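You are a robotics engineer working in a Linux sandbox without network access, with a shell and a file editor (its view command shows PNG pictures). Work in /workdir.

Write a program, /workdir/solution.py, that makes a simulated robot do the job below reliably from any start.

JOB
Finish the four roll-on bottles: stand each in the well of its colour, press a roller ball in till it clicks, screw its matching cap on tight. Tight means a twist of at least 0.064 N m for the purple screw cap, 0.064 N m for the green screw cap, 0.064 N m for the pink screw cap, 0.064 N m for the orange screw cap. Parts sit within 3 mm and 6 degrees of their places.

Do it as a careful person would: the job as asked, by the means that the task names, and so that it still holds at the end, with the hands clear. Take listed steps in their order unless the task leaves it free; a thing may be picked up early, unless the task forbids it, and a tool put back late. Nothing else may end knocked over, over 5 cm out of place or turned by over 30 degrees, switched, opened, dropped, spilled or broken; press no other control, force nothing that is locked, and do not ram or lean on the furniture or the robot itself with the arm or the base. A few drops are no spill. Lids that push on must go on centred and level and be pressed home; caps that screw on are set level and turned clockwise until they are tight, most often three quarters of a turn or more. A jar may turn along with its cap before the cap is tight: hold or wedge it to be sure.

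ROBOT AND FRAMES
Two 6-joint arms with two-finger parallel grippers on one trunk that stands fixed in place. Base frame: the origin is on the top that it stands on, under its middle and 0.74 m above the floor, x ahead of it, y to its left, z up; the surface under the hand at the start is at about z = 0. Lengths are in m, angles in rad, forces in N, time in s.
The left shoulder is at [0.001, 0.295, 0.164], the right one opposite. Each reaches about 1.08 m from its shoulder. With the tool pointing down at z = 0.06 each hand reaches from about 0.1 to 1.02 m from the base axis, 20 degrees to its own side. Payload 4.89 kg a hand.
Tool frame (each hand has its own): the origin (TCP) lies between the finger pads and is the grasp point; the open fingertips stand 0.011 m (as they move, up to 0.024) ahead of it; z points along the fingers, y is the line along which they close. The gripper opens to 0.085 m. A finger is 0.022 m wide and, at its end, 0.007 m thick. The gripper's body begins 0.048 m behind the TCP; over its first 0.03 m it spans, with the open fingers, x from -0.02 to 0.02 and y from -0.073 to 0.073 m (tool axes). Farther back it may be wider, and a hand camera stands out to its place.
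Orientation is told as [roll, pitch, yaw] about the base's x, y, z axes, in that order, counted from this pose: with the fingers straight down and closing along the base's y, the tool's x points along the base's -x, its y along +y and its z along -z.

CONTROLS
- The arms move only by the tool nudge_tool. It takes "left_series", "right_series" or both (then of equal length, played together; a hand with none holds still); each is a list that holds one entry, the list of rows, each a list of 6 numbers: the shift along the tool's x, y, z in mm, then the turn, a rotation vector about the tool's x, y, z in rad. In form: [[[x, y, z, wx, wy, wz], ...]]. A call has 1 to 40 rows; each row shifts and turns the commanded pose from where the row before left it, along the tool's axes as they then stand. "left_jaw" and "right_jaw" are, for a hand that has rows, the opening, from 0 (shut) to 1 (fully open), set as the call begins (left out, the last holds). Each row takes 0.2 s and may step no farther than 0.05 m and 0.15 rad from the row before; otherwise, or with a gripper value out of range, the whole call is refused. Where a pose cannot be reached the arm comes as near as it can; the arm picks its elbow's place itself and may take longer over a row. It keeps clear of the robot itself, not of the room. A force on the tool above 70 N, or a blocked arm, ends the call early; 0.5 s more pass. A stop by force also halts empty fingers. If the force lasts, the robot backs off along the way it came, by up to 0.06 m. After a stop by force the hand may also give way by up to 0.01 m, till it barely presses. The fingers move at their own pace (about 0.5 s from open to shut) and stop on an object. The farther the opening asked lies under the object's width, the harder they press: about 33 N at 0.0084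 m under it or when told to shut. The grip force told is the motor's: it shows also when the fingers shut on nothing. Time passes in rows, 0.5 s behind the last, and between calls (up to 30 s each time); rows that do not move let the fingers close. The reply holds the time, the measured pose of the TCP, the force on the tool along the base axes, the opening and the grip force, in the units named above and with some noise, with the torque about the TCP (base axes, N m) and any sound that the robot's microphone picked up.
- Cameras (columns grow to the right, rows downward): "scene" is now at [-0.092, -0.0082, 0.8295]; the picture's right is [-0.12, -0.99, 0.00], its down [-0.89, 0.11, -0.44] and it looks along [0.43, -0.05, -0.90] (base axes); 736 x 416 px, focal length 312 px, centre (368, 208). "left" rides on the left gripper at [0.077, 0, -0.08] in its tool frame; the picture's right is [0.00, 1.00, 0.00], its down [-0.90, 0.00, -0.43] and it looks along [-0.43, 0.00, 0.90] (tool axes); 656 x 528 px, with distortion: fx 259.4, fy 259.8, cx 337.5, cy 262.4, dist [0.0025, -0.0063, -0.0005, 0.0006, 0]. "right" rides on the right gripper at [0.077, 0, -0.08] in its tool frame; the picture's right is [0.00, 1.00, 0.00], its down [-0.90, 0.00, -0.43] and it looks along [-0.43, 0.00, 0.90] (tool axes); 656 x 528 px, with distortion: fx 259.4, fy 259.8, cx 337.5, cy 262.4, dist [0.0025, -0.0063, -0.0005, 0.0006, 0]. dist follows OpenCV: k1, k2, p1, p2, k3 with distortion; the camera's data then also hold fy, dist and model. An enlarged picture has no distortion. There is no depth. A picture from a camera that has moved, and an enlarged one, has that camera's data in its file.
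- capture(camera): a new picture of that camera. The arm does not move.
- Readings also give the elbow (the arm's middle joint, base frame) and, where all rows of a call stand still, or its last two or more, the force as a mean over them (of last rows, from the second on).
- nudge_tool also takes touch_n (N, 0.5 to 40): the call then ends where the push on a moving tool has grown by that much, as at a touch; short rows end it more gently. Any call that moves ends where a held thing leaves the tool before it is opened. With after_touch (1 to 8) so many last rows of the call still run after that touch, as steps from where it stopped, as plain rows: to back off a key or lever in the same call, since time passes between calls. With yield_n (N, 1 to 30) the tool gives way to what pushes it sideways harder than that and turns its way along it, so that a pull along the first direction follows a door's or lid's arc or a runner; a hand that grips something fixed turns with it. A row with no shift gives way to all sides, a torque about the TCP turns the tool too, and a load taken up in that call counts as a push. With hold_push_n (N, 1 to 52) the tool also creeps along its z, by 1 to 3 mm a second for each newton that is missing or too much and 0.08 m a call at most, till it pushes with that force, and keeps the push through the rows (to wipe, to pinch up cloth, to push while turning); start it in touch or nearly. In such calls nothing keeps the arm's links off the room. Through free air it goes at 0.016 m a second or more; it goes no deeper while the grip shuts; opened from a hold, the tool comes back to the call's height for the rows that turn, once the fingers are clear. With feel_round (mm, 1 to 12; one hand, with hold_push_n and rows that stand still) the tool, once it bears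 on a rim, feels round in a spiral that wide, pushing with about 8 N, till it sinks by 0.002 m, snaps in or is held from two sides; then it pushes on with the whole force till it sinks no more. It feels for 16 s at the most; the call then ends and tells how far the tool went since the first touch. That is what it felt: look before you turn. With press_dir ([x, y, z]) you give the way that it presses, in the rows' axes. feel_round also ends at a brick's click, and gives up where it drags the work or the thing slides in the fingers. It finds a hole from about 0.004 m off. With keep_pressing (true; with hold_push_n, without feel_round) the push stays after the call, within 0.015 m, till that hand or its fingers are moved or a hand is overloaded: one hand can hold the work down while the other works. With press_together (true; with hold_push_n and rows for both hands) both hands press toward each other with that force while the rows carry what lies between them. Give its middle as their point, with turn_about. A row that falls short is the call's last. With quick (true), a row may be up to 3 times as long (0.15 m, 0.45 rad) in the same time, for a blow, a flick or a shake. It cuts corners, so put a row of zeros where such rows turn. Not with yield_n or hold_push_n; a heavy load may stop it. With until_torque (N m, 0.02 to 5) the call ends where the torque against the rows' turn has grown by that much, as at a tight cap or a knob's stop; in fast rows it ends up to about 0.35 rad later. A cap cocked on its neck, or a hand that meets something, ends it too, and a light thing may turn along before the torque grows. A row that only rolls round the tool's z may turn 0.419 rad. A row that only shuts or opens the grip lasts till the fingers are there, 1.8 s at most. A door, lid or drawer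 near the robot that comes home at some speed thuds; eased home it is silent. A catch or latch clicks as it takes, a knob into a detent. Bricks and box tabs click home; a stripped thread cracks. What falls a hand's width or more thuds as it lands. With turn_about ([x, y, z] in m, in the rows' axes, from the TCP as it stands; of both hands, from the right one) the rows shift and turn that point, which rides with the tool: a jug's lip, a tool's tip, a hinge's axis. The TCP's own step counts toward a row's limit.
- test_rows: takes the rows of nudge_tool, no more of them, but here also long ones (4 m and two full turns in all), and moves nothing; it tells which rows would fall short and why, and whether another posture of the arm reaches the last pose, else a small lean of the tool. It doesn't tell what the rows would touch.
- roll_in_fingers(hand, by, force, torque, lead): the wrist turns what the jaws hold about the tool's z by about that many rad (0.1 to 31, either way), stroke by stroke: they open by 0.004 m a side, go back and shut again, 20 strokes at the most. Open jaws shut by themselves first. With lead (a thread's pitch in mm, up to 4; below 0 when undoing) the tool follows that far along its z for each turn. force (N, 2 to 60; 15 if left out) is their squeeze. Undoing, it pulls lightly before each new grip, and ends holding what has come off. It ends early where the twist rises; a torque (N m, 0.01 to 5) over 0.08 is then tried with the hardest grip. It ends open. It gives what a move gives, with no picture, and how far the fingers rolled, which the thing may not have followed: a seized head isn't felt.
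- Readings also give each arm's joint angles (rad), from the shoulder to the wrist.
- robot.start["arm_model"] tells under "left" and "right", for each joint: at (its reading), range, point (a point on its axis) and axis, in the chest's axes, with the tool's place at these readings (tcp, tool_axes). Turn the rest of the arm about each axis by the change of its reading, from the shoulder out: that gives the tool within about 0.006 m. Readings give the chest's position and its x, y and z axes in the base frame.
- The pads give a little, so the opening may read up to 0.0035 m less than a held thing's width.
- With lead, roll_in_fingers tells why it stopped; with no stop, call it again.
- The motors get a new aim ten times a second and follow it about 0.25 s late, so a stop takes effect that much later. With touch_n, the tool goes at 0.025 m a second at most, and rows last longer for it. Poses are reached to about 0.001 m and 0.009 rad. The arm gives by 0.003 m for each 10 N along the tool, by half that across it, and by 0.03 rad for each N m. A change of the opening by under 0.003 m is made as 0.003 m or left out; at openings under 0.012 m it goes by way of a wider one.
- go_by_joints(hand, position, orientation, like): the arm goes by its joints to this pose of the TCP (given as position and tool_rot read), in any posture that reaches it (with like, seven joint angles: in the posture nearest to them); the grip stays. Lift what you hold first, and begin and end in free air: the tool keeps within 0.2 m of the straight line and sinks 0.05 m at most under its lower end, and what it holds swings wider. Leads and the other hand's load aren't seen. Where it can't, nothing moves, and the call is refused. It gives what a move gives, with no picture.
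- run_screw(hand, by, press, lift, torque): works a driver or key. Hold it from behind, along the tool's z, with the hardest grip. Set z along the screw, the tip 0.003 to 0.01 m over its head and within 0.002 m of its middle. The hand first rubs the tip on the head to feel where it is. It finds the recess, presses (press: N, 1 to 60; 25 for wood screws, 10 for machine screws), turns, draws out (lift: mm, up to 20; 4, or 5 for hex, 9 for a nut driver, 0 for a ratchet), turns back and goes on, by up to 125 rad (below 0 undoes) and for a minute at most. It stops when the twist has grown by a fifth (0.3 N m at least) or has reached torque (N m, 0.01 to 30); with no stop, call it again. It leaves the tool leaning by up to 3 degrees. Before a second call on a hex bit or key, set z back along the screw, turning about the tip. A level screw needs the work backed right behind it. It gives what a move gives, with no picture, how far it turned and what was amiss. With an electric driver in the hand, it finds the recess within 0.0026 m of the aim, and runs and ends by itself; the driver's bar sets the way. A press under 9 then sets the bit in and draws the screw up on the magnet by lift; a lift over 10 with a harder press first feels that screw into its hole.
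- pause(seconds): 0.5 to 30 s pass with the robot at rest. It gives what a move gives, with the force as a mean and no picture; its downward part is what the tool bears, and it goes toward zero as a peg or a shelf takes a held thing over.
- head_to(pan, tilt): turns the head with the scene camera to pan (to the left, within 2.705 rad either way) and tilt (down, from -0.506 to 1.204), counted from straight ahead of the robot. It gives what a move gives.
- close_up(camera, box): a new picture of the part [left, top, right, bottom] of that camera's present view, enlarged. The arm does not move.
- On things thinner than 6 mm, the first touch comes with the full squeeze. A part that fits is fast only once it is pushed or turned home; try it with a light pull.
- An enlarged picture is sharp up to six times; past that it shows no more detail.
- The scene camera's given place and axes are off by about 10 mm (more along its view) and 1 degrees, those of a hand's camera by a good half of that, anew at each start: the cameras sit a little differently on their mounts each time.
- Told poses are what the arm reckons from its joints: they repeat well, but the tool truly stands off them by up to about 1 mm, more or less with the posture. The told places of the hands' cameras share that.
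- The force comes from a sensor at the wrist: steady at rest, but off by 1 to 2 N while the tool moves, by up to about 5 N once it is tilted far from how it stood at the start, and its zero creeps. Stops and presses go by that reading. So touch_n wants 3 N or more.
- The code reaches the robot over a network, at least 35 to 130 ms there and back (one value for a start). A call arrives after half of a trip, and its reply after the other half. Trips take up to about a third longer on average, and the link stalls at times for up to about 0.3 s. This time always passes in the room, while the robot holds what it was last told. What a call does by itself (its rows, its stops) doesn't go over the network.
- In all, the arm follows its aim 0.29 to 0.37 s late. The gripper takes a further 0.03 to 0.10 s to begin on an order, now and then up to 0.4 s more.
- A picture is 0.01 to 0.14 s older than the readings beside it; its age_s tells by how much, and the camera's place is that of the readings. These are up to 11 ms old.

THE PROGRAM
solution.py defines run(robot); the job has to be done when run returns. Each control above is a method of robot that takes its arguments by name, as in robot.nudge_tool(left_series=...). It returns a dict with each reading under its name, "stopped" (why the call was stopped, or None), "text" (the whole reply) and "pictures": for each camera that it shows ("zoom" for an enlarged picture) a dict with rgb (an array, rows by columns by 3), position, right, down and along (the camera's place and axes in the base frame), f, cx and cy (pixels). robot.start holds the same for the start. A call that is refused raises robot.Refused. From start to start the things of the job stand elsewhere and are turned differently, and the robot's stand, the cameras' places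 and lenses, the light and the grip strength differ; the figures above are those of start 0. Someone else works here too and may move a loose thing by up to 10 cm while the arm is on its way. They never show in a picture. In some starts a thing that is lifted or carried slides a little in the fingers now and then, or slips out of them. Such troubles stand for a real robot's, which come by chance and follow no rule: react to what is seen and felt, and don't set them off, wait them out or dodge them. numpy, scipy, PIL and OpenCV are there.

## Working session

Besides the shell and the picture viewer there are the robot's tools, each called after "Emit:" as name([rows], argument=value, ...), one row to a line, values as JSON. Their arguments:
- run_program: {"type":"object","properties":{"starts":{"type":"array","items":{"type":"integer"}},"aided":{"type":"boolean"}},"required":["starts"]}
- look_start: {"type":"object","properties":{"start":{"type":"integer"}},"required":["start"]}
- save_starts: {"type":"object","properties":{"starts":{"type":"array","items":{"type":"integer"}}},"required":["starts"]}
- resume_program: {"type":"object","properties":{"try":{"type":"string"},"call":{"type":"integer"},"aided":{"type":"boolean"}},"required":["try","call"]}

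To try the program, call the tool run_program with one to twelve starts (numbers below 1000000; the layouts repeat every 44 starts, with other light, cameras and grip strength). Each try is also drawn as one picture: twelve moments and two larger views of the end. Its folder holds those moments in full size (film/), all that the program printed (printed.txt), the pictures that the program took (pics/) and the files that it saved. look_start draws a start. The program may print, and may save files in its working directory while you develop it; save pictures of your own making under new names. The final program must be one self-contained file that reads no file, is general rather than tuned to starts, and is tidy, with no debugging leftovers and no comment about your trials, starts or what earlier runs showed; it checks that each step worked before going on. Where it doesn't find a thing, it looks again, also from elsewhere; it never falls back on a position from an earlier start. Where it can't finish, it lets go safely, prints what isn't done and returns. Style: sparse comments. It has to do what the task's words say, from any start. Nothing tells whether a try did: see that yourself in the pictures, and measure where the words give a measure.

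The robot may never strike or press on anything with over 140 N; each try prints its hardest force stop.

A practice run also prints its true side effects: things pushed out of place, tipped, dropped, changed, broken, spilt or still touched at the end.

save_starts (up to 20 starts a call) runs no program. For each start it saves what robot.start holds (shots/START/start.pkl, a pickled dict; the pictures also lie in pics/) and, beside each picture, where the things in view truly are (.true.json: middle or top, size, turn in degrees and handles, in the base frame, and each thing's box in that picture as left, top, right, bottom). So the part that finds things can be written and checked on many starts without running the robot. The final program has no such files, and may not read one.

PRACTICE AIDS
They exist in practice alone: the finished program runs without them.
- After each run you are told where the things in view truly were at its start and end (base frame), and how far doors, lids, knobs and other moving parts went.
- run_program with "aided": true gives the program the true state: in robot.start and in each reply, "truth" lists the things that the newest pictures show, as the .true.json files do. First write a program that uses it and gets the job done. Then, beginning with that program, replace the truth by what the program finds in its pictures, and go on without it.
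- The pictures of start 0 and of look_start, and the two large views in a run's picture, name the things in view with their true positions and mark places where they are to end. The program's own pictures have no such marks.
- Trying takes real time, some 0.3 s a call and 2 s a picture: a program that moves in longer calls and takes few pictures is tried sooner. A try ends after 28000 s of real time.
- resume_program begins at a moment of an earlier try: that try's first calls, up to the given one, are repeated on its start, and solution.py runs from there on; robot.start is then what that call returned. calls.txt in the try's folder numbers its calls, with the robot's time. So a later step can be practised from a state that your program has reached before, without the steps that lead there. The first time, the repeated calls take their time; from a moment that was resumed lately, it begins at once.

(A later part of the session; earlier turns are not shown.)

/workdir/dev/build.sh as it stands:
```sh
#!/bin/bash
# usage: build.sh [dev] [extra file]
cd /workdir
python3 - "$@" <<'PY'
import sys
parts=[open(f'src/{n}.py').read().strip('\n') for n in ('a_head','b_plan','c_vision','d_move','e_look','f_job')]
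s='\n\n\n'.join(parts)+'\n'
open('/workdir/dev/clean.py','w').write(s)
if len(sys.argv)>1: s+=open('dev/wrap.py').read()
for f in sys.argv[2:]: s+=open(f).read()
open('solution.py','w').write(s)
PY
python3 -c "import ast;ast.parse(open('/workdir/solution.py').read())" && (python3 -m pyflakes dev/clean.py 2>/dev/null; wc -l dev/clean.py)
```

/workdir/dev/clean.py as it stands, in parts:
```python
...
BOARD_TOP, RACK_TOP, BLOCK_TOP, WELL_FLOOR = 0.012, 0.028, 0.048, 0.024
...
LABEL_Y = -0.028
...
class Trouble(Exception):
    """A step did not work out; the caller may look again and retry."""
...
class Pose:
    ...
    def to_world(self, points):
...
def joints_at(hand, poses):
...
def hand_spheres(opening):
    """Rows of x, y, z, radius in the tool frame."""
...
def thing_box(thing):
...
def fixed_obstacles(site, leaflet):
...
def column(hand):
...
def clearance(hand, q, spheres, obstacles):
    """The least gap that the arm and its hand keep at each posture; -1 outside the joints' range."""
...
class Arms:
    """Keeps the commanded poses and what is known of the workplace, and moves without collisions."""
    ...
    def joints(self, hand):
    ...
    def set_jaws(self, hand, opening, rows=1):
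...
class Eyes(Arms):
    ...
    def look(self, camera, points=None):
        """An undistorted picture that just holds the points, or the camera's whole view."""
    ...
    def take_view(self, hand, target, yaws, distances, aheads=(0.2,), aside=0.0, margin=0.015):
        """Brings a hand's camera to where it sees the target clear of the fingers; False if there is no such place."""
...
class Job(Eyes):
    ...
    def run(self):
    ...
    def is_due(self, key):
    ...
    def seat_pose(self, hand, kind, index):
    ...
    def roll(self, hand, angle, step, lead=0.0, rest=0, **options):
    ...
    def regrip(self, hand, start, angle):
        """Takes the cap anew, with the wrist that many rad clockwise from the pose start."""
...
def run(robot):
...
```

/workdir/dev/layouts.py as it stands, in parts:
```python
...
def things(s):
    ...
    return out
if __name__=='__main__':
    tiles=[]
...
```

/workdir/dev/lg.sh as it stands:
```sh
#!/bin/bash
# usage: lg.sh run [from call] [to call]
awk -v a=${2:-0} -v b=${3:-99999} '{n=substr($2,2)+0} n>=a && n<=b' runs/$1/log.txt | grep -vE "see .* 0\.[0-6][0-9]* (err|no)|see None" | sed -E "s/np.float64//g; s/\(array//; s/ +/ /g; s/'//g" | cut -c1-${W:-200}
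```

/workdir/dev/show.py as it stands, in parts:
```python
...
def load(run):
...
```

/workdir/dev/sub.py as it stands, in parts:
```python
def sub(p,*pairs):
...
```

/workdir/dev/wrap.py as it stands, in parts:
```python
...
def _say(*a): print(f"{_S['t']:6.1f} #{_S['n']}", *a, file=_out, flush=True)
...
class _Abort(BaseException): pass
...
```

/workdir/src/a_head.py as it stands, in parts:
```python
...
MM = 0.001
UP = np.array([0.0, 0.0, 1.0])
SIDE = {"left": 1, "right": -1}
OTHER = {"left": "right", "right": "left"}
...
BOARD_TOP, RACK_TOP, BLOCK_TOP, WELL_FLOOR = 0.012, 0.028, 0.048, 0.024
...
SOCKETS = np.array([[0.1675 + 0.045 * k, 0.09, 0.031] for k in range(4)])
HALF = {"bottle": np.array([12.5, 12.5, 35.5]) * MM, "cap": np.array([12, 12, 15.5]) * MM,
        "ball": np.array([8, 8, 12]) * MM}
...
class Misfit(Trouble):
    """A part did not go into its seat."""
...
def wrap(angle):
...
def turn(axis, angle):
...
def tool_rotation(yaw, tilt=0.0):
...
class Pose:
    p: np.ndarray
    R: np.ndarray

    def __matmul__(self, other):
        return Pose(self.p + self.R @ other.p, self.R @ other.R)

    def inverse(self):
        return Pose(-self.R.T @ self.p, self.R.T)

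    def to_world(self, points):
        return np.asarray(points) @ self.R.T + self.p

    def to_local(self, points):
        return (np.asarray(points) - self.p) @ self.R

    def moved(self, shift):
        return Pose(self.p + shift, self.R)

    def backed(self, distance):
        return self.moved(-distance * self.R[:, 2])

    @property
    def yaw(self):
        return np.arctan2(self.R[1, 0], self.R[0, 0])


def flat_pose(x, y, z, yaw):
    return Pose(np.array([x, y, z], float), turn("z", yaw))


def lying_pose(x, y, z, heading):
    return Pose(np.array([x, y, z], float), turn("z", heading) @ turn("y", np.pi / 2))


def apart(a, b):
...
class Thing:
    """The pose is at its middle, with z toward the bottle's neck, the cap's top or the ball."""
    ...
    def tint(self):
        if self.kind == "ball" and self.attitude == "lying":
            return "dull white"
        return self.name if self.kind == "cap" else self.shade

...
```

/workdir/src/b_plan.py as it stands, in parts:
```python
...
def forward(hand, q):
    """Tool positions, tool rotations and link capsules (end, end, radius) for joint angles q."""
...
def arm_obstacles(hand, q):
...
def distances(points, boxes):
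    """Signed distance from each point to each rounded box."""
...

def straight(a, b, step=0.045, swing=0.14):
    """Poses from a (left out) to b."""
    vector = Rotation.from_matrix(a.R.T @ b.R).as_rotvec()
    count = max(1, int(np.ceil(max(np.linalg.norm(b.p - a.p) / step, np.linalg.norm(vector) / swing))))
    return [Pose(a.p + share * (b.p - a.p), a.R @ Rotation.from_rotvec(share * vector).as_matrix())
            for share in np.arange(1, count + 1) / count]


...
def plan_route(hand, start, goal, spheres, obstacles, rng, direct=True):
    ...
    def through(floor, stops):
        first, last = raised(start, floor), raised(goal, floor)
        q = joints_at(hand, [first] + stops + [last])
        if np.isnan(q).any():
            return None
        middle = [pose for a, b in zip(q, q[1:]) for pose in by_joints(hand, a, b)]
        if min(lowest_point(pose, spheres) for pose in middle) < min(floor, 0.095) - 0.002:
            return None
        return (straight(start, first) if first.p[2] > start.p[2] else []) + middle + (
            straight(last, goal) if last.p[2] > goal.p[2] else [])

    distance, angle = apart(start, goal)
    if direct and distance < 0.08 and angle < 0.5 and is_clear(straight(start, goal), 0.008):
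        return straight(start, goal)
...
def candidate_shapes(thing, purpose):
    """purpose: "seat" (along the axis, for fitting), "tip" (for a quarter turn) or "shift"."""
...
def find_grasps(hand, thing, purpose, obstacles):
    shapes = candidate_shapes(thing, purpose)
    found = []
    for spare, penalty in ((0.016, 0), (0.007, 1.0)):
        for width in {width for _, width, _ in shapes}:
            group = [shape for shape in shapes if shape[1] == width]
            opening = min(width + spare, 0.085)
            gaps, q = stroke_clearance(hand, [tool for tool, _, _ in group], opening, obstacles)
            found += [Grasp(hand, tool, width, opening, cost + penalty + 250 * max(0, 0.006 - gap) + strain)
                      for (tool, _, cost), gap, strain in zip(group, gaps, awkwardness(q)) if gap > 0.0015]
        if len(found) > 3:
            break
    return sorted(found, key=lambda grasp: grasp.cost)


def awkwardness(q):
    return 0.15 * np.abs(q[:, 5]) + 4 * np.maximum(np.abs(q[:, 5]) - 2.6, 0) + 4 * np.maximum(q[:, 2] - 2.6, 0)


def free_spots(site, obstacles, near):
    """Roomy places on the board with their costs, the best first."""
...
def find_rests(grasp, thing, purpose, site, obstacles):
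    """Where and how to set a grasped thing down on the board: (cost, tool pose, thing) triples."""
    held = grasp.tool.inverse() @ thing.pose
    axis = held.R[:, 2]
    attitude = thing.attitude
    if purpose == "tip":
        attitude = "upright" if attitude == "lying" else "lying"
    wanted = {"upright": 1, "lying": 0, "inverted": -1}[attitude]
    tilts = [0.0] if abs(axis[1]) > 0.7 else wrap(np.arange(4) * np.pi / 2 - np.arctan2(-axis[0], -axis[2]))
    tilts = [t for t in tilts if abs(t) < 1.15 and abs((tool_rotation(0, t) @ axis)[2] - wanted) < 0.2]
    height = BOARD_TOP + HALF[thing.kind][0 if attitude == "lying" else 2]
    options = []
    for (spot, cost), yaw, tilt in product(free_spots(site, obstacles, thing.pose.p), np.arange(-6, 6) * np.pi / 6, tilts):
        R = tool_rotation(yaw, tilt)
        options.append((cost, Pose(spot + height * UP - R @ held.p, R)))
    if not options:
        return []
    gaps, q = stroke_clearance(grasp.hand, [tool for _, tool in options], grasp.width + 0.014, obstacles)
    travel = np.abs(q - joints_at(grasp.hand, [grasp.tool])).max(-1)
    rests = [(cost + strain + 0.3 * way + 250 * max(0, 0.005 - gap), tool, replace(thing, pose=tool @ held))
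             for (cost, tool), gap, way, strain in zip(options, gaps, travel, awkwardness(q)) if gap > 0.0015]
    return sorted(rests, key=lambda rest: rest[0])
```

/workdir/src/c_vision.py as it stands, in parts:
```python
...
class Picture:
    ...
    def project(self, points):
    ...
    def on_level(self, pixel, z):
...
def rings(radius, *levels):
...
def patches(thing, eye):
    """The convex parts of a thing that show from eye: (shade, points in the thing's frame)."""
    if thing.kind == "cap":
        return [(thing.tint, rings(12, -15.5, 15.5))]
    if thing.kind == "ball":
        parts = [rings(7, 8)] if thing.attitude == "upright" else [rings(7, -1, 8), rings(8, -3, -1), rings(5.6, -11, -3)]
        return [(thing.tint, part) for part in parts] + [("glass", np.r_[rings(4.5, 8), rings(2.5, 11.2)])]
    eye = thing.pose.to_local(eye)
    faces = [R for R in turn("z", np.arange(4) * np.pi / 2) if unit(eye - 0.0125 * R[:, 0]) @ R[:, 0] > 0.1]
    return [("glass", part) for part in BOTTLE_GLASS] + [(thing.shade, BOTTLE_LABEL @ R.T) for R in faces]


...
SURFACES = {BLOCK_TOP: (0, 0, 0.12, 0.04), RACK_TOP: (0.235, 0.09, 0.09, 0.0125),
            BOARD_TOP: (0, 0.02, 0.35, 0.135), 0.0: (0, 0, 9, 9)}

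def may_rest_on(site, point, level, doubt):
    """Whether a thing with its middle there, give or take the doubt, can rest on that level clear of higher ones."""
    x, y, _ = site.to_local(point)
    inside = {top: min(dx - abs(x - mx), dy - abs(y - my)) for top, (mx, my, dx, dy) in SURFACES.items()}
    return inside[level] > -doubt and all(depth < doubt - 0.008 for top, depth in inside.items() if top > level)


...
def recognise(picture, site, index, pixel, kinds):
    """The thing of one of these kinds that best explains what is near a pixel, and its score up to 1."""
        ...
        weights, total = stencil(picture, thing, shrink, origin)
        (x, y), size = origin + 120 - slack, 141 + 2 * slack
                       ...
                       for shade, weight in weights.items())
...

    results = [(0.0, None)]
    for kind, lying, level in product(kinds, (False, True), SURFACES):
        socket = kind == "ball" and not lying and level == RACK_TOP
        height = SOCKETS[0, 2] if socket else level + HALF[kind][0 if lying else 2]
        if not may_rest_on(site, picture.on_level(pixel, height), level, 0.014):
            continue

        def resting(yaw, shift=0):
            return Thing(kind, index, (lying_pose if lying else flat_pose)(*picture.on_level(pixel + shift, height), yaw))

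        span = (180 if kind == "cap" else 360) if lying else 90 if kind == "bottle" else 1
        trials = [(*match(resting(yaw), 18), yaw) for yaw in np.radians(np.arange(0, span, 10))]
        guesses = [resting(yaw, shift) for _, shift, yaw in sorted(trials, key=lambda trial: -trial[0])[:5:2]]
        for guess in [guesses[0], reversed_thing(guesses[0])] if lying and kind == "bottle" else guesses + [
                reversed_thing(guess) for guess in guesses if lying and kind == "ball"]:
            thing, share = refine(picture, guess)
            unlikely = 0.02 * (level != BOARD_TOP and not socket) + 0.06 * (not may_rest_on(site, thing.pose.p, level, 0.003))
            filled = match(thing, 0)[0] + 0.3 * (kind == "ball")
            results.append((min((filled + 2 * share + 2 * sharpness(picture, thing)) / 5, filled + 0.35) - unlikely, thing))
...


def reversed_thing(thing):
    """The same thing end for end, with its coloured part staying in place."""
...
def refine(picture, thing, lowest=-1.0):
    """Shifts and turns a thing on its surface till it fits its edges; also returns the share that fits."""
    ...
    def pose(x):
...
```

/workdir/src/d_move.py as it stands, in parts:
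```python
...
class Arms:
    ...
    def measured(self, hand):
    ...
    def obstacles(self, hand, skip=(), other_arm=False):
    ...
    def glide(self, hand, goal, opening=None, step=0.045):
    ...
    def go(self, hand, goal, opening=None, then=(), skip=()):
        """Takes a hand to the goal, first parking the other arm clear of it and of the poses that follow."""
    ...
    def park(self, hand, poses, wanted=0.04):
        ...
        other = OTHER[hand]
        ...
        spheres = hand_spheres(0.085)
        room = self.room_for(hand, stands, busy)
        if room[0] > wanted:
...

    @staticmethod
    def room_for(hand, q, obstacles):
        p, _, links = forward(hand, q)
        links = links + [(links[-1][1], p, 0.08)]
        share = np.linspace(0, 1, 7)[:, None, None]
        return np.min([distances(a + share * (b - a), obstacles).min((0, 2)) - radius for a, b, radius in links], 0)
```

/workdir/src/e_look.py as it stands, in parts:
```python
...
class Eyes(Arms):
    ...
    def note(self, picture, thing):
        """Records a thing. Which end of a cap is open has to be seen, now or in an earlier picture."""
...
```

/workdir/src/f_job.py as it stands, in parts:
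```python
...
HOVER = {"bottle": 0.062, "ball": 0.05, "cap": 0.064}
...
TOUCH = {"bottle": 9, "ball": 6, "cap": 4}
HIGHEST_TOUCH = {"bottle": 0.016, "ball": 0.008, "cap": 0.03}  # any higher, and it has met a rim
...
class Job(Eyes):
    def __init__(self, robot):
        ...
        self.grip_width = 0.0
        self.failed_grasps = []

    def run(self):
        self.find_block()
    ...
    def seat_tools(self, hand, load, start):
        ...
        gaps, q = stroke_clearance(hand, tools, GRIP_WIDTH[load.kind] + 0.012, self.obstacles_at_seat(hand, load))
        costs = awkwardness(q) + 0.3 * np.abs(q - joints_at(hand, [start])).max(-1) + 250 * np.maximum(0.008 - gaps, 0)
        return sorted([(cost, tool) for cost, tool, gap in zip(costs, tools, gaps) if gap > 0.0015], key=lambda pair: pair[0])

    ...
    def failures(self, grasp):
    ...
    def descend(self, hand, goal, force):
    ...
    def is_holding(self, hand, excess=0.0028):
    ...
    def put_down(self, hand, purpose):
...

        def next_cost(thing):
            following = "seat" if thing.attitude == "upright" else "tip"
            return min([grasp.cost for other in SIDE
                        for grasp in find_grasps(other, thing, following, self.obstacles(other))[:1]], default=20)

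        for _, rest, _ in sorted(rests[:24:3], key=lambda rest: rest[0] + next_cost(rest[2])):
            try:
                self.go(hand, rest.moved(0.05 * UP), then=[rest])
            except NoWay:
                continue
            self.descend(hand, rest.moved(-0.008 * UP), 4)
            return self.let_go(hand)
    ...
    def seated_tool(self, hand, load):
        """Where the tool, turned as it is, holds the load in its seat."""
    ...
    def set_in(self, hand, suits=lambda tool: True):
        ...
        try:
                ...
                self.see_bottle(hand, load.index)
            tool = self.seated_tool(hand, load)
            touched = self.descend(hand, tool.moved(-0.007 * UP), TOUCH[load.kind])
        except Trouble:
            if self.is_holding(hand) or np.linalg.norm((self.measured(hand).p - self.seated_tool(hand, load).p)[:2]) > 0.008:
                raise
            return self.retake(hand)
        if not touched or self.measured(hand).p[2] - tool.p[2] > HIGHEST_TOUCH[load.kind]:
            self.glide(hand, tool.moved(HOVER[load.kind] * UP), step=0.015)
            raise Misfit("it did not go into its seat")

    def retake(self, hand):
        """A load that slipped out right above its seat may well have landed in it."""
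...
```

```bash
cd /workdir; W=150 dev/lg.sh 024_start4 600 690 | grep -v view | head -30; echo =====; W=150 dev/lg.sh 024_start6 180 260 | head -40
```

```text
 563.2 #601 see (purple cap, lying) 0.76 err [137. -8. 0.] tilt 90
 563.2 #602 see (purple cap, lying) 0.75 err [137. -7.9 0. ] tilt 90
 592.6 #630 NO ROUTE left [ -20.1 -310.1 278.3] 0.3
 592.6 #630 NO ROUTE left [ -20.1 -310.1 278.3] 0.3
 595.4 #633 test_rows left hand would fall short: row 22, 23 (row 22: the arm would meet the other arm; short by 0.009 m and 0.052 rad; no clear postu
 595.4 #633 NO ROUTE left [ 62.7 -326.3 278.3] 0.4
 595.4 #634 test_rows left hand would fall short: row 19, 20 (row 19: the arm would meet the other arm; short by 0.032 m and 0.035 rad; no clear postu
 595.4 #634 NO ROUTE left [ 62.7 -326.3 278.3] 0.5
 595.4 #634 NO ROUTE left [ 50.9 -322. 279.3] 0.3
 595.4 #634 NO ROUTE left [ 50.9 -322. 279.3] 0.3
 623.6 #666 see (roller ball, upright) 0.87 err [ 1.4 3.5 -4. ] tilt 38
 623.6 #667 plan roller ball upright seat right cost 1.6 down -1.0 cpu 0.0
 630.1 #672 plan roller ball upright seat right cost -0.3 down -1.0 cpu 0.0
 635.3 #675 r 11 {touch_n: 7} [ 319.6 -229.5 54.2] F [-0.8, 0.1, -0.6] Tz 0.0 w 0.03 []
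 639.2 #678 PRINT roller ball: the fingers did not close round it
 639.2 #678 empty_hands
 639.2 #678 plan roller ball upright seat right cost 1.2 down -1.0 cpu 0.1
 640.4 #683 see (roller ball, upright) 0.77 err [ 1.7 3.4 -4. ] tilt 35
 640.4 #683 plan roller ball upright seat right cost -0.3 down -1.0 cpu 0.0
 645.4 #686 r 11 {touch_n: 7} [ 320. -231.2 55.1] F [-0.3, -0.2, 0.5] Tz 0.01 w 0.0295 []
 647.8 #688 press_ball right
=====
 211.6 #180 l 12 {touch_n: 7} [ 340.3 -318.8 55.6] F [-0.5, -0.6, 0.4] Tz 0.03 w 0.0296 []
 214.2 #182 press_ball left
 215.7 #184 l 8 {} [ 332.3 -224. 175.4] F [-0.2, -0.9, 0.1] Tz 0.0 w 0.0 [stopped in row 5 (left hand): the held thing left the tool; the commanded po
 215.7 #184 PRINT roller ball: stopped in row 5 (left hand): the held thing left the tool; the commanded pose is now the measured one
 215.7 #184 empty_hands
 217.1 #185 search [(ball, 2)]
 222.8 #189 view right True [165.1 66.8 0. ]
 222.8 #193 see (roller ball, upright) 0.87 err [ 2.8 -2.6 -9. ] tilt 0
 222.8 #193 plan roller ball upright seat right cost 1.3 down -1.0 cpu 0.0
 226.6 #197 see (roller ball, upright) 0.78 err [ 3.9 -0.3 -9. ] tilt 0
 226.6 #197 plan roller ball upright seat right cost -0.5 down -1.0 cpu 0.0
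 231.1 #200 r 11 {touch_n: 7} [ 344.3 -289.4 54.7] F [0.4, 0.4, -0.2] Tz -0.01 w 0.03 []
 233.7 #202 press_ball right
 236.1 #205 seated pink bottle [0.6 0. 0. ] 0.9 0.94 err [ 1.1 -0.5 -0.5] tilt 0
 240.6 #206 r 20 {touch_n: 6} [288.2 -78.1 121.6] F [0.6, 0.1, 1.0] Tz 0.03 w 0.0152 [stopped in row 19 (right hand): the force on the tool changed by
 240.6 #206 lowered to -0.1
 242.7 #207 r 7 {} [289.6 -76.4 120. ] F [-0.2, 0.0, 18.2] Tz 0.0 w 0.0148 []
 244.2 #208 r 4 {} [289.7 -76. 119.2] F [-0.5, 0.2, 25.1] Tz 0.01 w 0.0148 []
 245.7 #209 r 4 {} [289.8 -75.9 119. ] F [-1.8, 0.8, 33.4] Tz 0.01 w 0.0148 []
 247.2 #210 r 4 {} [290. -75.7 118.8] F [-3.0, 0.6, 43.6] Tz 0.02 w 0.0148 []
 248.7 #211 r 4 {} [290.1 -75.3 118.9] F [-4.5, -0.6, 51.9] Tz 0.02 w 0.0148 []
 252.1 #213 PRINT roller ball: it did not click
 252.1 #213 empty_hands
 252.1 #213 put_down right shift
 259.1 #216 r 19 {touch_n: 4} [277.7 163.6 40.3] F [0.2, 0.4, 0.0] Tz 0.01 w 0.0148 []
 264.6 #220 view right True [ -0. -28. 48.]
 267.0 #223 view right True [ -0. -28. 48.]
 270.8 #228 view right True [ -0. -28. 48.]
 273.3 #231 view right True [ -0. -28. 48.]
 273.3 #232 calibrate 4 [290.6 -51.2 0. ] -98.56 [-1.5 2.1 1.1] [0.5 0.3 0.1] 0.92
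 273.3 #233 seated pink bottle [0.3 0.3 0. ] 0.5 0.97 err [ 0.7 -0.6 -0.5] tilt 0
 273.3 #233 plan roller ball upright seat right cost 1.4 down -1.0 cpu 0.0
 276.4 #237 see (roller ball, upright) 0.9 err [ 1. -0.5 -0. ] tilt 0
 276.4 #237 plan roller ball upright seat right cost -0.9 down -1.0 cpu 0.0
 281.1 #240 r 11 {touch_n: 7} [274.1 156.3 48.3] F [0.5, -0.1, 0.3] Tz 0.0 w 0.0312 []
 283.7 #242 press_ball right
 285.8 #245 seated pink bottle [ 1. -0.3 0. ] 0.2 0.94 err [ 1.4 -1.2 -0.5] tilt 0
 289.9 #246 r 18 {touch_n: 6} [288.2 -78.8 123.1] F [0.5, -0.1, 1.5] Tz 0.0 w 0.014 [stopped in row 17 (right hand): the force on the tool changed by 
 289.9 #246 lowered to 0.9
 292.0 #247 r 7 {} [288.3 -78.6 121.8] F [-4.7, -1.1, 21.4] Tz -0.01 w 0.014 [heard: snap]
```

```bash
cd /workdir; cp -r src dev/src_024; cat dev/sub.py; cat > /tmp/p1.py <<'EOF'
import sys; sys.path.insert(0,'/workdir/dev')
from sub import sub
sub('src/a_head.py', '''def flat_pose(x, y, z, yaw):
    return Pose(np.array([x, y, z], float), turn("z", yaw))


def lying_pose(x, y, z, heading):
    return Pose(np.array([x, y, z], float), turn("z", heading) @ turn("y", np.pi / 2))
''', '''def flat_pose(x, y, z, yaw):
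    return Pose(np.array([x, y, z], float), turn("z", yaw))
''',
'''        if self.kind == "ball" and self.attitude == "lying":
''', '''        if self.kind == "ball" and not self.is_plumb:
''',
'''    @property
    def attitude(self):
''', '''    @property
    def is_plumb(self):
        return abs(self.pose.R[2, 2]) > 0.95

    @property
    def attitude(self):
''')
sub('src/b_plan.py', '''def straight(a, b,''', '''def room_for(hand, q, obstacles):
    """A rough least gap between the arm and the obstacles at each posture."""
    p, _, links = forward(hand, q)
    share = np.linspace(0, 1, 7)[:, None, None]
    return np.min([distances(a + share * (b - a), obstacles).min((0, 2)) - radius
                   for a, b, radius in links + [(links[-1][1], p, 0.08)]], 0)


def awkwardness(hand, q):
    """A cost for postures near the joints' ends or near the other arm's shoulder."""
    resting = arm_obstacles(OTHER[hand], np.array([0, -0.45, 1.8, 1.35, np.pi / 2, 0]))[:2]
    crowding = 40 * np.clip(0.04 - room_for(hand, q, resting), 0, 0.12)
    return crowding + 0.15 * np.abs(q[:, 5]) + 4 * np.maximum(np.abs(q[:, [2, 5]]) - 2.6, 0).sum(-1)


def straight(a, b,''',
'''def awkwardness(q):
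    return 0.15 * np.abs(q[:, 5]) + 4 * np.maximum(np.abs(q[:, 5]) - 2.6, 0) + 4 * np.maximum(q[:, 2] - 2.6, 0)


''', '',
'zip(group, gaps, awkwardness(q))', 'zip(group, gaps, awkwardness(hand, q))',
'zip(options, gaps, travel, awkwardness(q))', 'zip(options, gaps, travel, awkwardness(hand, q))',
'''    attitude = thing.attitude
    if purpose == "tip":
        attitude = "upright" if attitude == "lying" else "lying"
    wanted = {"upright": 1, "lying": 0, "inverted": -1}[attitude]
    tilts = [0.0] if abs(axis[1]) > 0.7 else wrap(np.arange(4) * np.pi / 2 - np.arctan2(-axis[0], -axis[2]))
    tilts = [t for t in tilts if abs(t) < 1.15 and abs((tool_rotation(0, t) @ axis)[2] - wanted) < 0.2]
    height = BOARD_TOP + HALF[thing.kind][0 if attitude == "lying" else 2]
''', '''    tilts = [0.0] if abs(axis[1]) > 0.7 else wrap(np.arange(4) * np.pi / 2 - np.arctan2(-axis[0], -axis[2]))
    ups = {tilt: round((tool_rotation(0, tilt) @ axis)[2]) for tilt in tilts if abs(tilt) < 1.15}
    if purpose == "tip":
        wanted = round(thing.pose.R[2, 2]) + 1
    else:
        wanted = min(ups.values(), key=lambda up: abs(up - thing.pose.R[2, 2]))
    tilts = [tilt for tilt, up in ups.items() if up == wanted]
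    height = BOARD_TOP + HALF[thing.kind][2 if wanted else 0]
''')
sub('src/d_move.py', '''room = self.room_for(hand''', 'room = room_for(hand', '''
    @staticmethod
    def room_for(hand, q, obstacles):
        p, _, links = forward(hand, q)
        links = links + [(links[-1][1], p, 0.08)]
        share = np.linspace(0, 1, 7)[:, None, None]
        return np.min([distances(a + share * (b - a), obstacles).min((0, 2)) - radius for a, b, radius in links], 0)
''', '')
sub('src/c_vision.py', '''        parts = [rings(7, 8)] if thing.attitude == "upright" else [rings(7, -1, 8), rings(8, -3, -1), rings(5.6, -11, -3)]
''', '''        parts = [rings(7, 8)] if thing.is_plumb else [rings(7, -1, 8), rings(8, -3, -1)]
        parts += [rings(5.6, -11, -3)] if thing.attitude == "lying" else []
''',
'''def may_rest_on(site, point, level, doubt):
    """Whether a thing with its middle there, give or take the doubt, can rest on that level clear of higher ones."""
    x, y, _ = site.to_local(point)
''', '''def stances(kind):
    """How a thing may rest: its tilt, the height of its middle, and the level under it or None for the rack's sockets."""
    flat = [(tilt, level + HALF[kind][0 if tilt else 2], level) for tilt, level in product((0, np.pi / 2), SURFACES)]
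    return flat + ([(0, SOCKETS[0, 2], None), (0.65, 0.035, None)] if kind == "ball" else [])


def may_rest_on(site, point, level, doubt):
    """Whether a thing with its middle there, give or take the doubt, can rest on that level clear of higher ones."""
    x, y, _ = site.to_local(point)
    if level is None:
        return np.linalg.norm(SOCKETS[:, :2] - [x, y], axis=1).min() < doubt + MM
''',
'''    for kind, lying, level in product(kinds, (False, True), SURFACES):
        socket = kind == "ball" and not lying and level == RACK_TOP
        height = SOCKETS[0, 2] if socket else level + HALF[kind][0 if lying else 2]
        if not may_rest_on(site, picture.on_level(pixel, height), level, 0.014):
            continue

        def resting(yaw, shift=0):
            return Thing(kind, index, (lying_pose if lying else flat_pose)(*picture.on_level(pixel + shift, height), yaw))

        span = (180 if kind == "cap" else 360) if lying else 90 if kind == "bottle" else 1
''', '''    for kind, (tilt, height, level) in [(kind, stance) for kind in kinds for stance in stances(kind)]:
        if not may_rest_on(site, picture.on_level(pixel, height), level, 0.014):
            continue

        def resting(yaw, shift=0):
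            return Thing(kind, index, Pose(picture.on_level(pixel + shift, height), turn("z", yaw) @ turn("y", tilt)))

        span = (180 if kind == "cap" else 360) if tilt else 90 if kind == "bottle" else 1
''',
'''        for guess in [guesses[0], reversed_thing(guesses[0])] if lying and kind == "bottle" else guesses + [
                reversed_thing(guess) for guess in guesses if lying and kind == "ball"]:
            thing, share = refine(picture, guess)
            unlikely = 0.02 * (level != BOARD_TOP and not socket) + 0.06 * (not may_rest_on(site, thing.pose.p, level, 0.003))
''', '''        if guesses[0].attitude == "lying" and kind != "cap":
            guesses = guesses[:1] if kind == "bottle" else guesses
            guesses += [reversed_thing(guess) for guess in guesses]
        for guess in guesses:
            thing, share = refine(picture, guess)
            unlikely = 0.02 * (level not in (BOARD_TOP, None)) + 0.06 * (not may_rest_on(site, thing.pose.p, level, 0.003))
''')
sub('src/e_look.py', '''            return None
        self.note(picture, thing)
''', '''            return None
        for rival in [other for other in self.things.values() if other.key != thing.key]:
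            if np.linalg.norm(rival.pose.p - thing.pose.p) < 0.012:
                if rival.key in self.fitted or score < recognise(
                        picture, self.block[hand], rival.index, picture.project(rival.pose.p), [rival.kind])[1]:
                    return None
                del self.things[rival.key]
        self.note(picture, thing)
''')
sub('src/f_job.py', 'costs = awkwardness(q)', 'costs = awkwardness(hand, q)',
'''        self.failed_grasps = []
''', '''        self.failed_grasps = []
        self.set_down = []
''',
'''        def next_cost(thing):
            following = "seat" if thing.attitude == "upright" else "tip"
            return min([grasp.cost for other in SIDE
                        for grasp in find_grasps(other, thing, following, self.obstacles(other))[:1]], default=20)

        for _, rest, _ in sorted(rests[:24:3], key=lambda rest: rest[0] + next_cost(rest[2])):
            try:
                self.go(hand, rest.moved(0.05 * UP), then=[rest])
            except NoWay:
                continue
''', '''        def repeats(thing):
            return sum(earlier.key == thing.key and apart(earlier.pose, thing.pose)[0] < 0.07 for earlier in self.set_down)

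        def next_cost(thing):
            following = "seat" if thing.attitude == "upright" else "tip"
            return min([grasp.cost + 3 * self.failures(grasp) for other in SIDE
                        for grasp in find_grasps(other, thing, following, self.obstacles(other))[:3]], default=20)

        rests = sorted([(cost + 2 * repeats(thing), rest, thing) for cost, rest, thing in rests], key=lambda rest: rest[0])
        for _, rest, thing in sorted(rests[:48:3], key=lambda rest: rest[0] + next_cost(rest[2])):
            try:
                self.go(hand, rest.moved(0.05 * UP), then=[rest])
            except NoWay:
                continue
            self.set_down.append(thing)
''',
'''            tool = self.seated_tool(hand, load)
            touched = self.descend(hand, tool.moved(-0.007 * UP), TOUCH[load.kind])
        except Trouble:
            if self.is_holding(hand) or np.linalg.norm((self.measured(hand).p - self.seated_tool(hand, load).p)[:2]) > 0.008:
                raise
            return self.retake(hand)
        if not touched or self.measured(hand).p[2] - tool.p[2] > HIGHEST_TOUCH[load.kind]:
            self.glide(hand, tool.moved(HOVER[load.kind] * UP), step=0.015)
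            raise Misfit("it did not go into its seat")
''', '''            is_in = self.probe(hand, self.seated_tool(hand, load), load.kind)
        except Trouble:
            if self.is_holding(hand) or np.linalg.norm((self.measured(hand).p - self.seated_tool(hand, load).p)[:2]) > 0.008:
                raise
            return self.retake(hand)
        if not is_in:
            self.glide(hand, self.seated_tool(hand, load).moved(HOVER[load.kind] * UP), step=0.015)
            raise Misfit("it did not go into its seat")

    def probe(self, hand, tool, kind):
        """Lowers the load, and tries a little aside wherever it meets a rim; True once it bears in its seat."""
        for nudge in sorted(product((0, 1.2, -1.2), (0, 1.2, -1.2), [0]), key=np.linalg.norm):
            aim = tool.moved(self.site.R @ nudge * MM)
            if any(nudge):
                self.glide(hand, aim.moved((self.measured(hand).p[2] - aim.p[2] + 0.007) * UP), step=0.004)
            if not self.descend(hand, aim.moved(-0.007 * UP), TOUCH[kind]):
                return False
            if self.measured(hand).p[2] - aim.p[2] < HIGHEST_TOUCH[kind]:
                return True
        return False
''')
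EOF
python3 /tmp/p1.py && dev/build.sh dev; grep -n "lying_pose" src/*.py dev/wrap.py
```

```text
def sub(p,*pairs):
    p='/workdir/'+p; s=open(p).read()
    for a,b in zip(pairs[::2],pairs[1::2]):
        assert s.count(a)==1,(p,a,s.count(a))
        s=s.replace(a,b)
    open(p,'w').write(s)
1660 dev/clean.py
```

```bash
cd /workdir; cat > dev/drop2.py <<'EOF'

_LIMIT = 40
_R = np.random.default_rng(); _N = [0]
def _pb(s, hand):
    load = s.load[hand]
    taken = [t.pose.p for t in s.things.values() if t.kind == 'ball']
    free = [p for p in s.site.to_world(SOCKETS) if all(np.linalg.norm(p - q) > 0.02 for q in taken)]
    p = free[_R.integers(len(free))] + np.r_[_R.normal(0, 0.002, 2), 0]
    h = _R.uniform(0.02, 0.07)
    for yaw in sorted(np.arange(12) * np.pi / 6, key=lambda y: apart(Pose(p, tool_rotation(y)), s.commanded[hand])[1]):
        R = tool_rotation(yaw); tool = Pose(p + h * UP - R @ load.pose.p, R)
        if clearance(hand, joints_at(hand, [tool]), hand_spheres(0.03), s.obstacles(hand))[0] > 0.004:
            try: s.go(hand, tool); break
            except NoWay: pass
    s.set_jaws(hand, s.grip_width + 0.008); s.set_jaws(hand, 0.0)
    s.look(hand)
    _say('DROP', round(h / MM), [(s.site.to_local(t['centre']) / MM, t['tilt']) for t in _S['truth'] if 'ball' in t['name'] and all(np.linalg.norm(q - t['centre']) > 0.004 for q in taken)])
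    _N[0] += 1
    if _N[0] > 13: raise _Abort()
    raise Trouble('test drop')
Job.press_ball = _pb
Job.is_due = lambda s, key: key[0] == 'ball'
_pr = print
def print(*a, **k):
    if 'file' in k or 'test drop' not in str(a[0]): _pr(*a, **k)
EOF
dev/build.sh dev dev/drop2.py
cat > dev/sim.py <<'EOF'
# planning-only simulation of the whole job with ideal perception
import sys, time, pickle, json; sys.path.insert(0,'/workdir/dev')
from clean import *
import clean
from layouts import things as true_things
cv2.setNumThreads(1)
IDX={'lav':0,'pur':0,'min':1,'gre':1,'ros':2,'pin':2,'ora':3}
class Fake:
    class Refused(Exception): pass
class Sim(Job):
    def __init__(s, start, site, leaflet, world, verbose=False):
        r=Fake(); r.start=start; super().__init__(r); s.reading=dict(start)
        s.true_site, s.true_leaflet, s.world, s.log, s.verbose = site, leaflet, world, [], verbose
        s.count=dict(put=0,noway=0,short=0,rows=0); s.least=1
    def measured(s,hand): return s.commanded[hand] if hasattr(s,'commanded') else Arms.measured(s,hand)
    def width(s,hand): return (s.grip_width if s.load[hand] or s.opening[hand]==0 else s.opening[hand]) if hasattr(s,'load') else 0.085
    def follow(s,hand,poses,opening=None,**o):
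        if opening is not None: s.opening[hand]=opening
        s.commanded[hand]=poses[-1]; s.count['rows']+=len(poses); s.heard+='snap'
    def is_in_reach(s,hand,route):
        ok=clearance(hand,joints_at(hand,route),hand_spheres(0.04),arm_obstacles(OTHER[hand],s.joints(OTHER[hand]))).min()>-0.001
        s.count['short']+=not ok; return ok
    def descend(s,hand,goal,force): s.commanded[hand]=goal.moved(0.0075*UP); return True
    def find_block(s): s.site=s.true_site
    def measure_block(s,hand):
        facing, side = s.site.yaw + np.pi / 2, SIDE[hand]; middle = s.site.to_world([0, LABEL_Y, BLOCK_TOP])
        for distance in (0.25,0.29,0.33):
            n=sum(s.take_view(hand, middle, facing + side * yaw * np.array([1, 0.7, 0.4]), (distance, distance + 0.05), (0.15, 0.0), -side * aside, 0.035) for yaw, aside in ((0, 0.45), (-1.1, 0.3), (0, -0.4), (1.0, -0.3)))
            if n>=3: s.block[hand]=s.site; return
        raise Trouble('calibration views')
    def measure_leaflet(s): s.leaflet=s.true_leaflet
    def search(s,keys):
        for k in keys:
            if k not in s.things: s.things[k]=s.world[k]
        if len(keys)>1: s.things.update({k:t for k,t in s.world.items() if k[0]=='ball'})
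    def scan(s,*a): pass
    def check(s,hand,thing): return thing
    def see_bottle(s,hand,index): s.things['bottle',index]=Thing('bottle',index,s.seat_pose(hand,'bottle',index)); return True
    def run_down(s,hand,start,length):
        s.least=min(s.least,length/10); s.regrip(hand,start,0.0); s.roll(hand,length*np.random.rand(),0.25); return True
    def put_down(s,hand,purpose):
        s.count['put']+=1; key=s.load[hand].key; s.per[key]=s.per.get(key,0)+1
        super().put_down(hand,purpose)
        if s.verbose: sys.stdout.write(f"{key} {purpose} {hand} -> {s.things[key].attitude} {s.site.to_local(s.things[key].pose.p).round(3)}\n")
    def go(s,*a,**k):
        try: return super().go(*a,**k)
        except NoWay: s.count['noway']+=1; raise
def scenario(seed):
    n=seed%44; rng=np.random.default_rng(seed); T=true_things(n)
    start=pickle.load(open(f'/workdir/shots/{n}/start.pkl','rb'))
    b=[t for t in T if 'block' in t['name']][0]; l=[t for t in T if 'leaflet' in t['name']][0]
    site=flat_pose(*b['centre'][:2],0,np.radians(b['yaw'])); leaflet=flat_pose(*l['centre'][:2],0,np.radians(l['yaw']))@flat_pose(0,-0.0965,0,0)
    world={('ball',i):Thing('ball',i,site@flat_pose(*p,0)) for i,p in enumerate(SOCKETS)}
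    for t in T:
        kind='bottle' if 'oil b' in t['name'] else 'cap' if 'screw' in t['name'] else None
        if kind: world[kind,IDX[t['name'][:3]]]=Thing(kind,IDX[t['name'][:3]],Pose(np.array(t['centre']),turn('z',np.radians(t['yaw']) if t['tilt']<10 else rng.uniform(0,6.28))@turn('y',round(t['tilt']/90)*np.pi/2)))
    def scatter(key,centre,radius,tilt):
        for _ in range(500):
            p=centre+np.r_[rng.uniform(-radius,radius,2),0]; x,y,_=site.to_local(p)
            p[2]=(BOARD_TOP if abs(x)<0.35 and abs(y-0.02)<0.135 else 0)+HALF[key[0]][0 if tilt==1 else 2]
            t=Thing(*key,Pose(p,turn('z',rng.uniform(0,6.28))@turn('y',tilt*np.pi/2)))
            pts=p+np.outer(np.linspace(-1,1,7)*(HALF[key[0]][2]-HALF[key[0]][0]*0.5),t.pose.R[:,2])
            if distances(pts,fixed_obstacles(site,leaflet)[2:]+[column(h) for h in SIDE]+[thing_box(o) for k,o in world.items() if k!=key]).min()>HALF[key[0]][0]+0.008: world[key]=t; return
    for key in product(('bottle','cap'),range(4)):
        if key not in world: scatter(key,site.to_world([-0.22 if key[0]=='bottle' else 0.22,0,0]),0.1,0 if key[0]=='bottle' else 1)
    if seed>=44:
        keys=list(world)
        for k in rng.choice(12,3,replace=False):
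            key=keys[k]; scatter(key,world[key].pose.p,0.085,rng.choice([0,1,1,2] if key[0]=='cap' else [0,1]))
    return start,site,leaflet,world
def one(seed,verbose=False):
    t=time.time(); sc=scenario(seed); j=Sim(*sc,verbose); j.per={}; out=[]
    clean.print=lambda *a: out.append(a[0])
    try: j.run()
    except Trouble as e: out.append(str(e))
    left=[(k,j.world[k].attitude,j.site.to_local(j.world[k].pose.p).round(3).tolist()) for k in j.world if k not in j.fitted and j.is_due(k)]
    return f"{seed} {'FAIL' if left else 'ok'} {left or ''} {j.count} maxput {max(j.per.values(),default=0)} stroke {j.least*10:.1f} {out[:3] or ''} {time.time()-t:.0f}s"
if __name__=='__main__':
    a=[int(x) for x in sys.argv[1:]]
    for seed in (range(*a) if len(a)>1 else a): sys.stdout.write(one(seed,len(a)==1)+'\n'); sys.stdout.flush()
EOF
export OMP_NUM_THREADS=1 OPENBLAS_NUM_THREADS=1; python3 dev/sim.py 4 & python3 dev/sim.py 6; wait
```

```text
1660 dev/clean.pyTraceback (most recent call last):
  File "/workdir/dev/sim.py", line 80, in <module>
    for seed in (range(*a) if len(a)>1 else a): sys.stdout.write(one(seed,len(a)==1)+'\n'); sys.stdout.flush()
                                                                 ~~~^^^^^^^^^^^^^^^^
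  File "/workdir/dev/sim.py", line 74, in one
    try: j.run()
         ~~~~~^^
  File "/workdir/dev/clean.py", line 1260, in run
    self.bring_home(key)
    ~~~~~~~~~~~~~~~^^^^^
  File "/workdir/dev/clean.py", line 1276, in bring_home
    if self.advance(self.locate(key)):
       ~~~~~~~~~~~~^^^^^^^^^^^^^^^^^^
  File "/workdir/dev/clean.py", line 1293, in advance
    plan, thing = self.reach_for(thing)
                  ~~~~~~~~~~~~~~^^^^^^^
  File "/workdir/dev/clean.py", line 1371, in reach_for
    plan = self.choose(thing)
  File "/workdir/dev/clean.py", line 1359, in choose
    ends = find_rests(grasp, thing, purpose, self.site, obstacles)
  File "/workdir/dev/clean.py", line 518, in find_rests
    for (cost, tool), gap, way, strain in zip(options, gaps, travel, awkwardness(hand, q)) if gap > 0.0015]
                                                                                 ^^^^
NameError: name 'hand' is not defined
Traceback (most recent call last):
  File "/workdir/dev/sim.py", line 80, in <module>
    for seed in (range(*a) if len(a)>1 else a): sys.stdout.write(one(seed,len(a)==1)+'\n'); sys.stdout.flush()
                                                                 ~~~^^^^^^^^^^^^^^^^
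  File "/workdir/dev/sim.py", line 74, in one
    try: j.run()
         ~~~~~^^
  File "/workdir/dev/clean.py", line 1260, in run
    self.bring_home(key)
    ~~~~~~~~~~~~~~~^^^^^
  File "/workdir/dev/clean.py", line 1276, in bring_home
    if self.advance(self.locate(key)):
       ~~~~~~~~~~~~^^^^^^^^^^^^^^^^^^
  File "/workdir/dev/clean.py", line 1293, in advance
    plan, thing = self.reach_for(thing)
                  ~~~~~~~~~~~~~~^^^^^^^
  File "/workdir/dev/clean.py", line 1371, in reach_for
    plan = self.choose(thing)
  File "/workdir/dev/clean.py", line 1359, in choose
    ends = find_rests(grasp, thing, purpose, self.site, obstacles)
  File "/workdir/dev/clean.py", line 518, in find_rests
    for (cost, tool), gap, way, strain in zip(options, gaps, travel, awkwardness(hand, q)) if gap > 0.0015]
                                                                                 ^^^^
NameError: name 'hand' is not defined
```

```bash
cd /workdir; sed -i 's/zip(options, gaps, travel, awkwardness(hand, q))/zip(options, gaps, travel, awkwardness(grasp.hand, q))/' src/b_plan.py
cat > dev/lint.py <<'EOF'
import symtable, builtins, sys, re, ast
src=open(sys.argv[1]).read(); top=symtable.symtable(src,'x','exec')
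G={s.get_name() for s in top.get_symbols() if s.is_assigned() or s.is_imported() or s.is_namespace()}|set(dir(builtins))
def walk(t):
    for s in t.get_symbols():
        if s.is_global() and s.is_referenced() and s.get_name() not in G: print('undefined',s.get_name(),'in',t.get_name())
    for c in t.get_children(): walk(c)
walk(top)
tree=ast.parse(src)
names={s.get_name() for s in top.get_symbols() if s.is_assigned() or s.is_imported()}|{n.name for n in ast.walk(tree) if isinstance(n,(ast.FunctionDef,ast.ClassDef))}
for n in names:
    if not n.startswith('__') and len(re.findall(r'\b'+n+r'\b',src))<2: print('unused',n)
for f in ast.walk(tree):
    if isinstance(f,ast.FunctionDef):
        loads={n.id for n in ast.walk(f) if isinstance(n,ast.Name) and isinstance(n.ctx,ast.Load)}
        for n in {n.id for n in ast.walk(f) if isinstance(n,ast.Name) and isinstance(n.ctx,ast.Store)}|{a.arg for a in f.args.args}:
            if n not in loads and n not in('_','self'): print('unused local',n,'in',f.name)
attrs={n.attr for n in ast.walk(tree) if isinstance(n,ast.Attribute) and isinstance(n.ctx,ast.Store)}|names|{n.target.id for n in ast.walk(tree) if isinstance(n,ast.AnnAssign)}
for n in ast.walk(tree):
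    if isinstance(n,ast.Attribute) and isinstance(n.value,ast.Name) and n.value.id=='self' and n.attr not in attrs: print('no attribute',n.attr)
print('longest line',max(map(len,src.splitlines())))
EOF
sed -i 's#python3 -m pyflakes dev/clean.py 2>/dev/null#python3 dev/lint.py dev/clean.py#' dev/build.sh; dev/build.sh dev dev/drop2.py
export OMP_NUM_THREADS=1 OPENBLAS_NUM_THREADS=1; python3 dev/sim.py 4 2>&1 | tail -12 & python3 dev/sim.py 6 2>&1 | tail -12; wait
```

```text
unused WELL_FLOOR
unused local attempt in find_block
unused local load in empty_hands
longest line 130
1660 dev/clean.py
('cap', 0) tip right -> upright [0.06  0.105 0.027]
('cap', 1) tip left -> upright [-0.21   0.015  0.027]
('cap', 2) tip right -> upright [-0.24   0.105  0.027]
('cap', 3) shift right -> lying [ 0.21  -0.015  0.024]
('cap', 3) tip right -> upright [-0.     0.105  0.027]
4 ok  {'put': 5, 'noway': 0, 'short': 0, 'rows': 1072} maxput 2 stroke 5.3  4s
('cap', 3) shift right -> lying [-0.27   0.045  0.024]
('cap', 3) shift right -> lying [-0.21  -0.015  0.024]
('cap', 3) shift right -> lying [-0.27  -0.075  0.024]
('cap', 3) shift right -> lying [-0.09   0.105  0.024]
('cap', 3) shift right -> lying [-0.18   0.105  0.024]
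('cap', 3) shift right -> lying [-0.27   0.045  0.024]
('cap', 3) shift right -> lying [-0.21  -0.015  0.024]
('cap', 3) shift right -> lying [-0.27  -0.075  0.024]
('cap', 3) shift right -> lying [-0.09   0.105  0.024]
('cap', 3) shift right -> lying [0.03  0.105 0.024]
('cap', 3) shift right -> lying [ 0.21  -0.015  0.024]
6 FAIL [(('cap', 3), 'inverted', [0.297, 0.182, 0.016])] {'put': 32, 'noway': 0, 'short': 0, 'rows': 2018} maxput 28 stroke 5.3  17s
```

```bash
cd /workdir; export OMP_NUM_THREADS=1 OPENBLAS_NUM_THREADS=1; cat > /tmp/t.py <<'EOF'
import sys; sys.path.insert(0,'/workdir/dev')
from sim import *
old=Sim.choose
def ch(s,t):
    r=old(s,t)
    if t.key==('cap',3): sys.stdout.write(f"   choose {t.pose.R[:,2].round(2)} {t.pose.R[:,0].round(2)} z {t.pose.p[2]:.4f} {r.purpose} {r.grasp.tool.R[2].round(2)} {[len(find_grasps(h,t,'tip',s.obstacles(h,[t.key]))) for h in SIDE]} {len(candidate_shapes(t,'tip'))}\n")
    return r
Sim.choose=ch
one(6,True)
EOF
python3 /tmp/t.py | head -20
```

```text
('bottle', 3) tip right -> upright [-0.3   -0.045  0.047]
('cap', 0) tip right -> upright [-0.27  -0.045  0.027]
('cap', 1) tip right -> upright [-0.18   0.105  0.027]
('cap', 2) tip left -> upright [-0.21  -0.075  0.027]
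   choose [ 0. -0. -1.] [-1.    0.08 -0.  ] z 0.0160 tip [-0.62  0.   -0.79] [17, 45] 576
   choose [ 0. -0. -1.] [-1.    0.08 -0.  ] z 0.0160 tip [-0.62  0.   -0.79] [17, 45] 576
('cap', 3) tip left -> lying [ 0.24  -0.015  0.023]
   choose [-1.  0.  0.] [ 0.   -0.26  0.97] z 0.0235 shift [ 0.  0. -1.] [0, 0] 0
   choose [-1.  0.  0.] [ 0.   -0.26  0.97] z 0.0235 shift [ 0.  0. -1.] [0, 0] 0
('cap', 3) shift left -> lying [0.06  0.105 0.023]
   choose [-0.87 -0.5   0.  ] [ 0.13 -0.22  0.97] z 0.0235 shift [ 0.  0. -1.] [0, 0] 0
   choose [-0.87 -0.5   0.  ] [ 0.13 -0.22  0.97] z 0.0235 shift [ 0.  0. -1.] [0, 0] 0
('cap', 3) shift left -> lying [-0.18   0.105  0.024]
   choose [-0.5  -0.87  0.  ] [ 0.22 -0.13  0.97] z 0.0235 shift [ 0.  0. -1.] [0, 0] 0
   choose [-0.5  -0.87  0.  ] [ 0.22 -0.13  0.97] z 0.0235 shift [ 0.  0. -1.] [0, 0] 0
('cap', 3) shift left -> lying [-0.3    0.105  0.024]
   choose [-0. -1.  0.] [0.26 0.   0.97] z 0.0235 shift [ 0.  0. -1.] [0, 0] 0
   choose [-0. -1.  0.] [0.26 0.   0.97] z 0.0235 shift [ 0.  0. -1.] [0, 0] 0
('cap', 3) shift left -> lying [-0.24   0.045  0.024]
   choose [-0. -1.  0.] [0.26 0.   0.97] z 0.0235 shift [ 0.  0. -1.] [0, 0] 0
```

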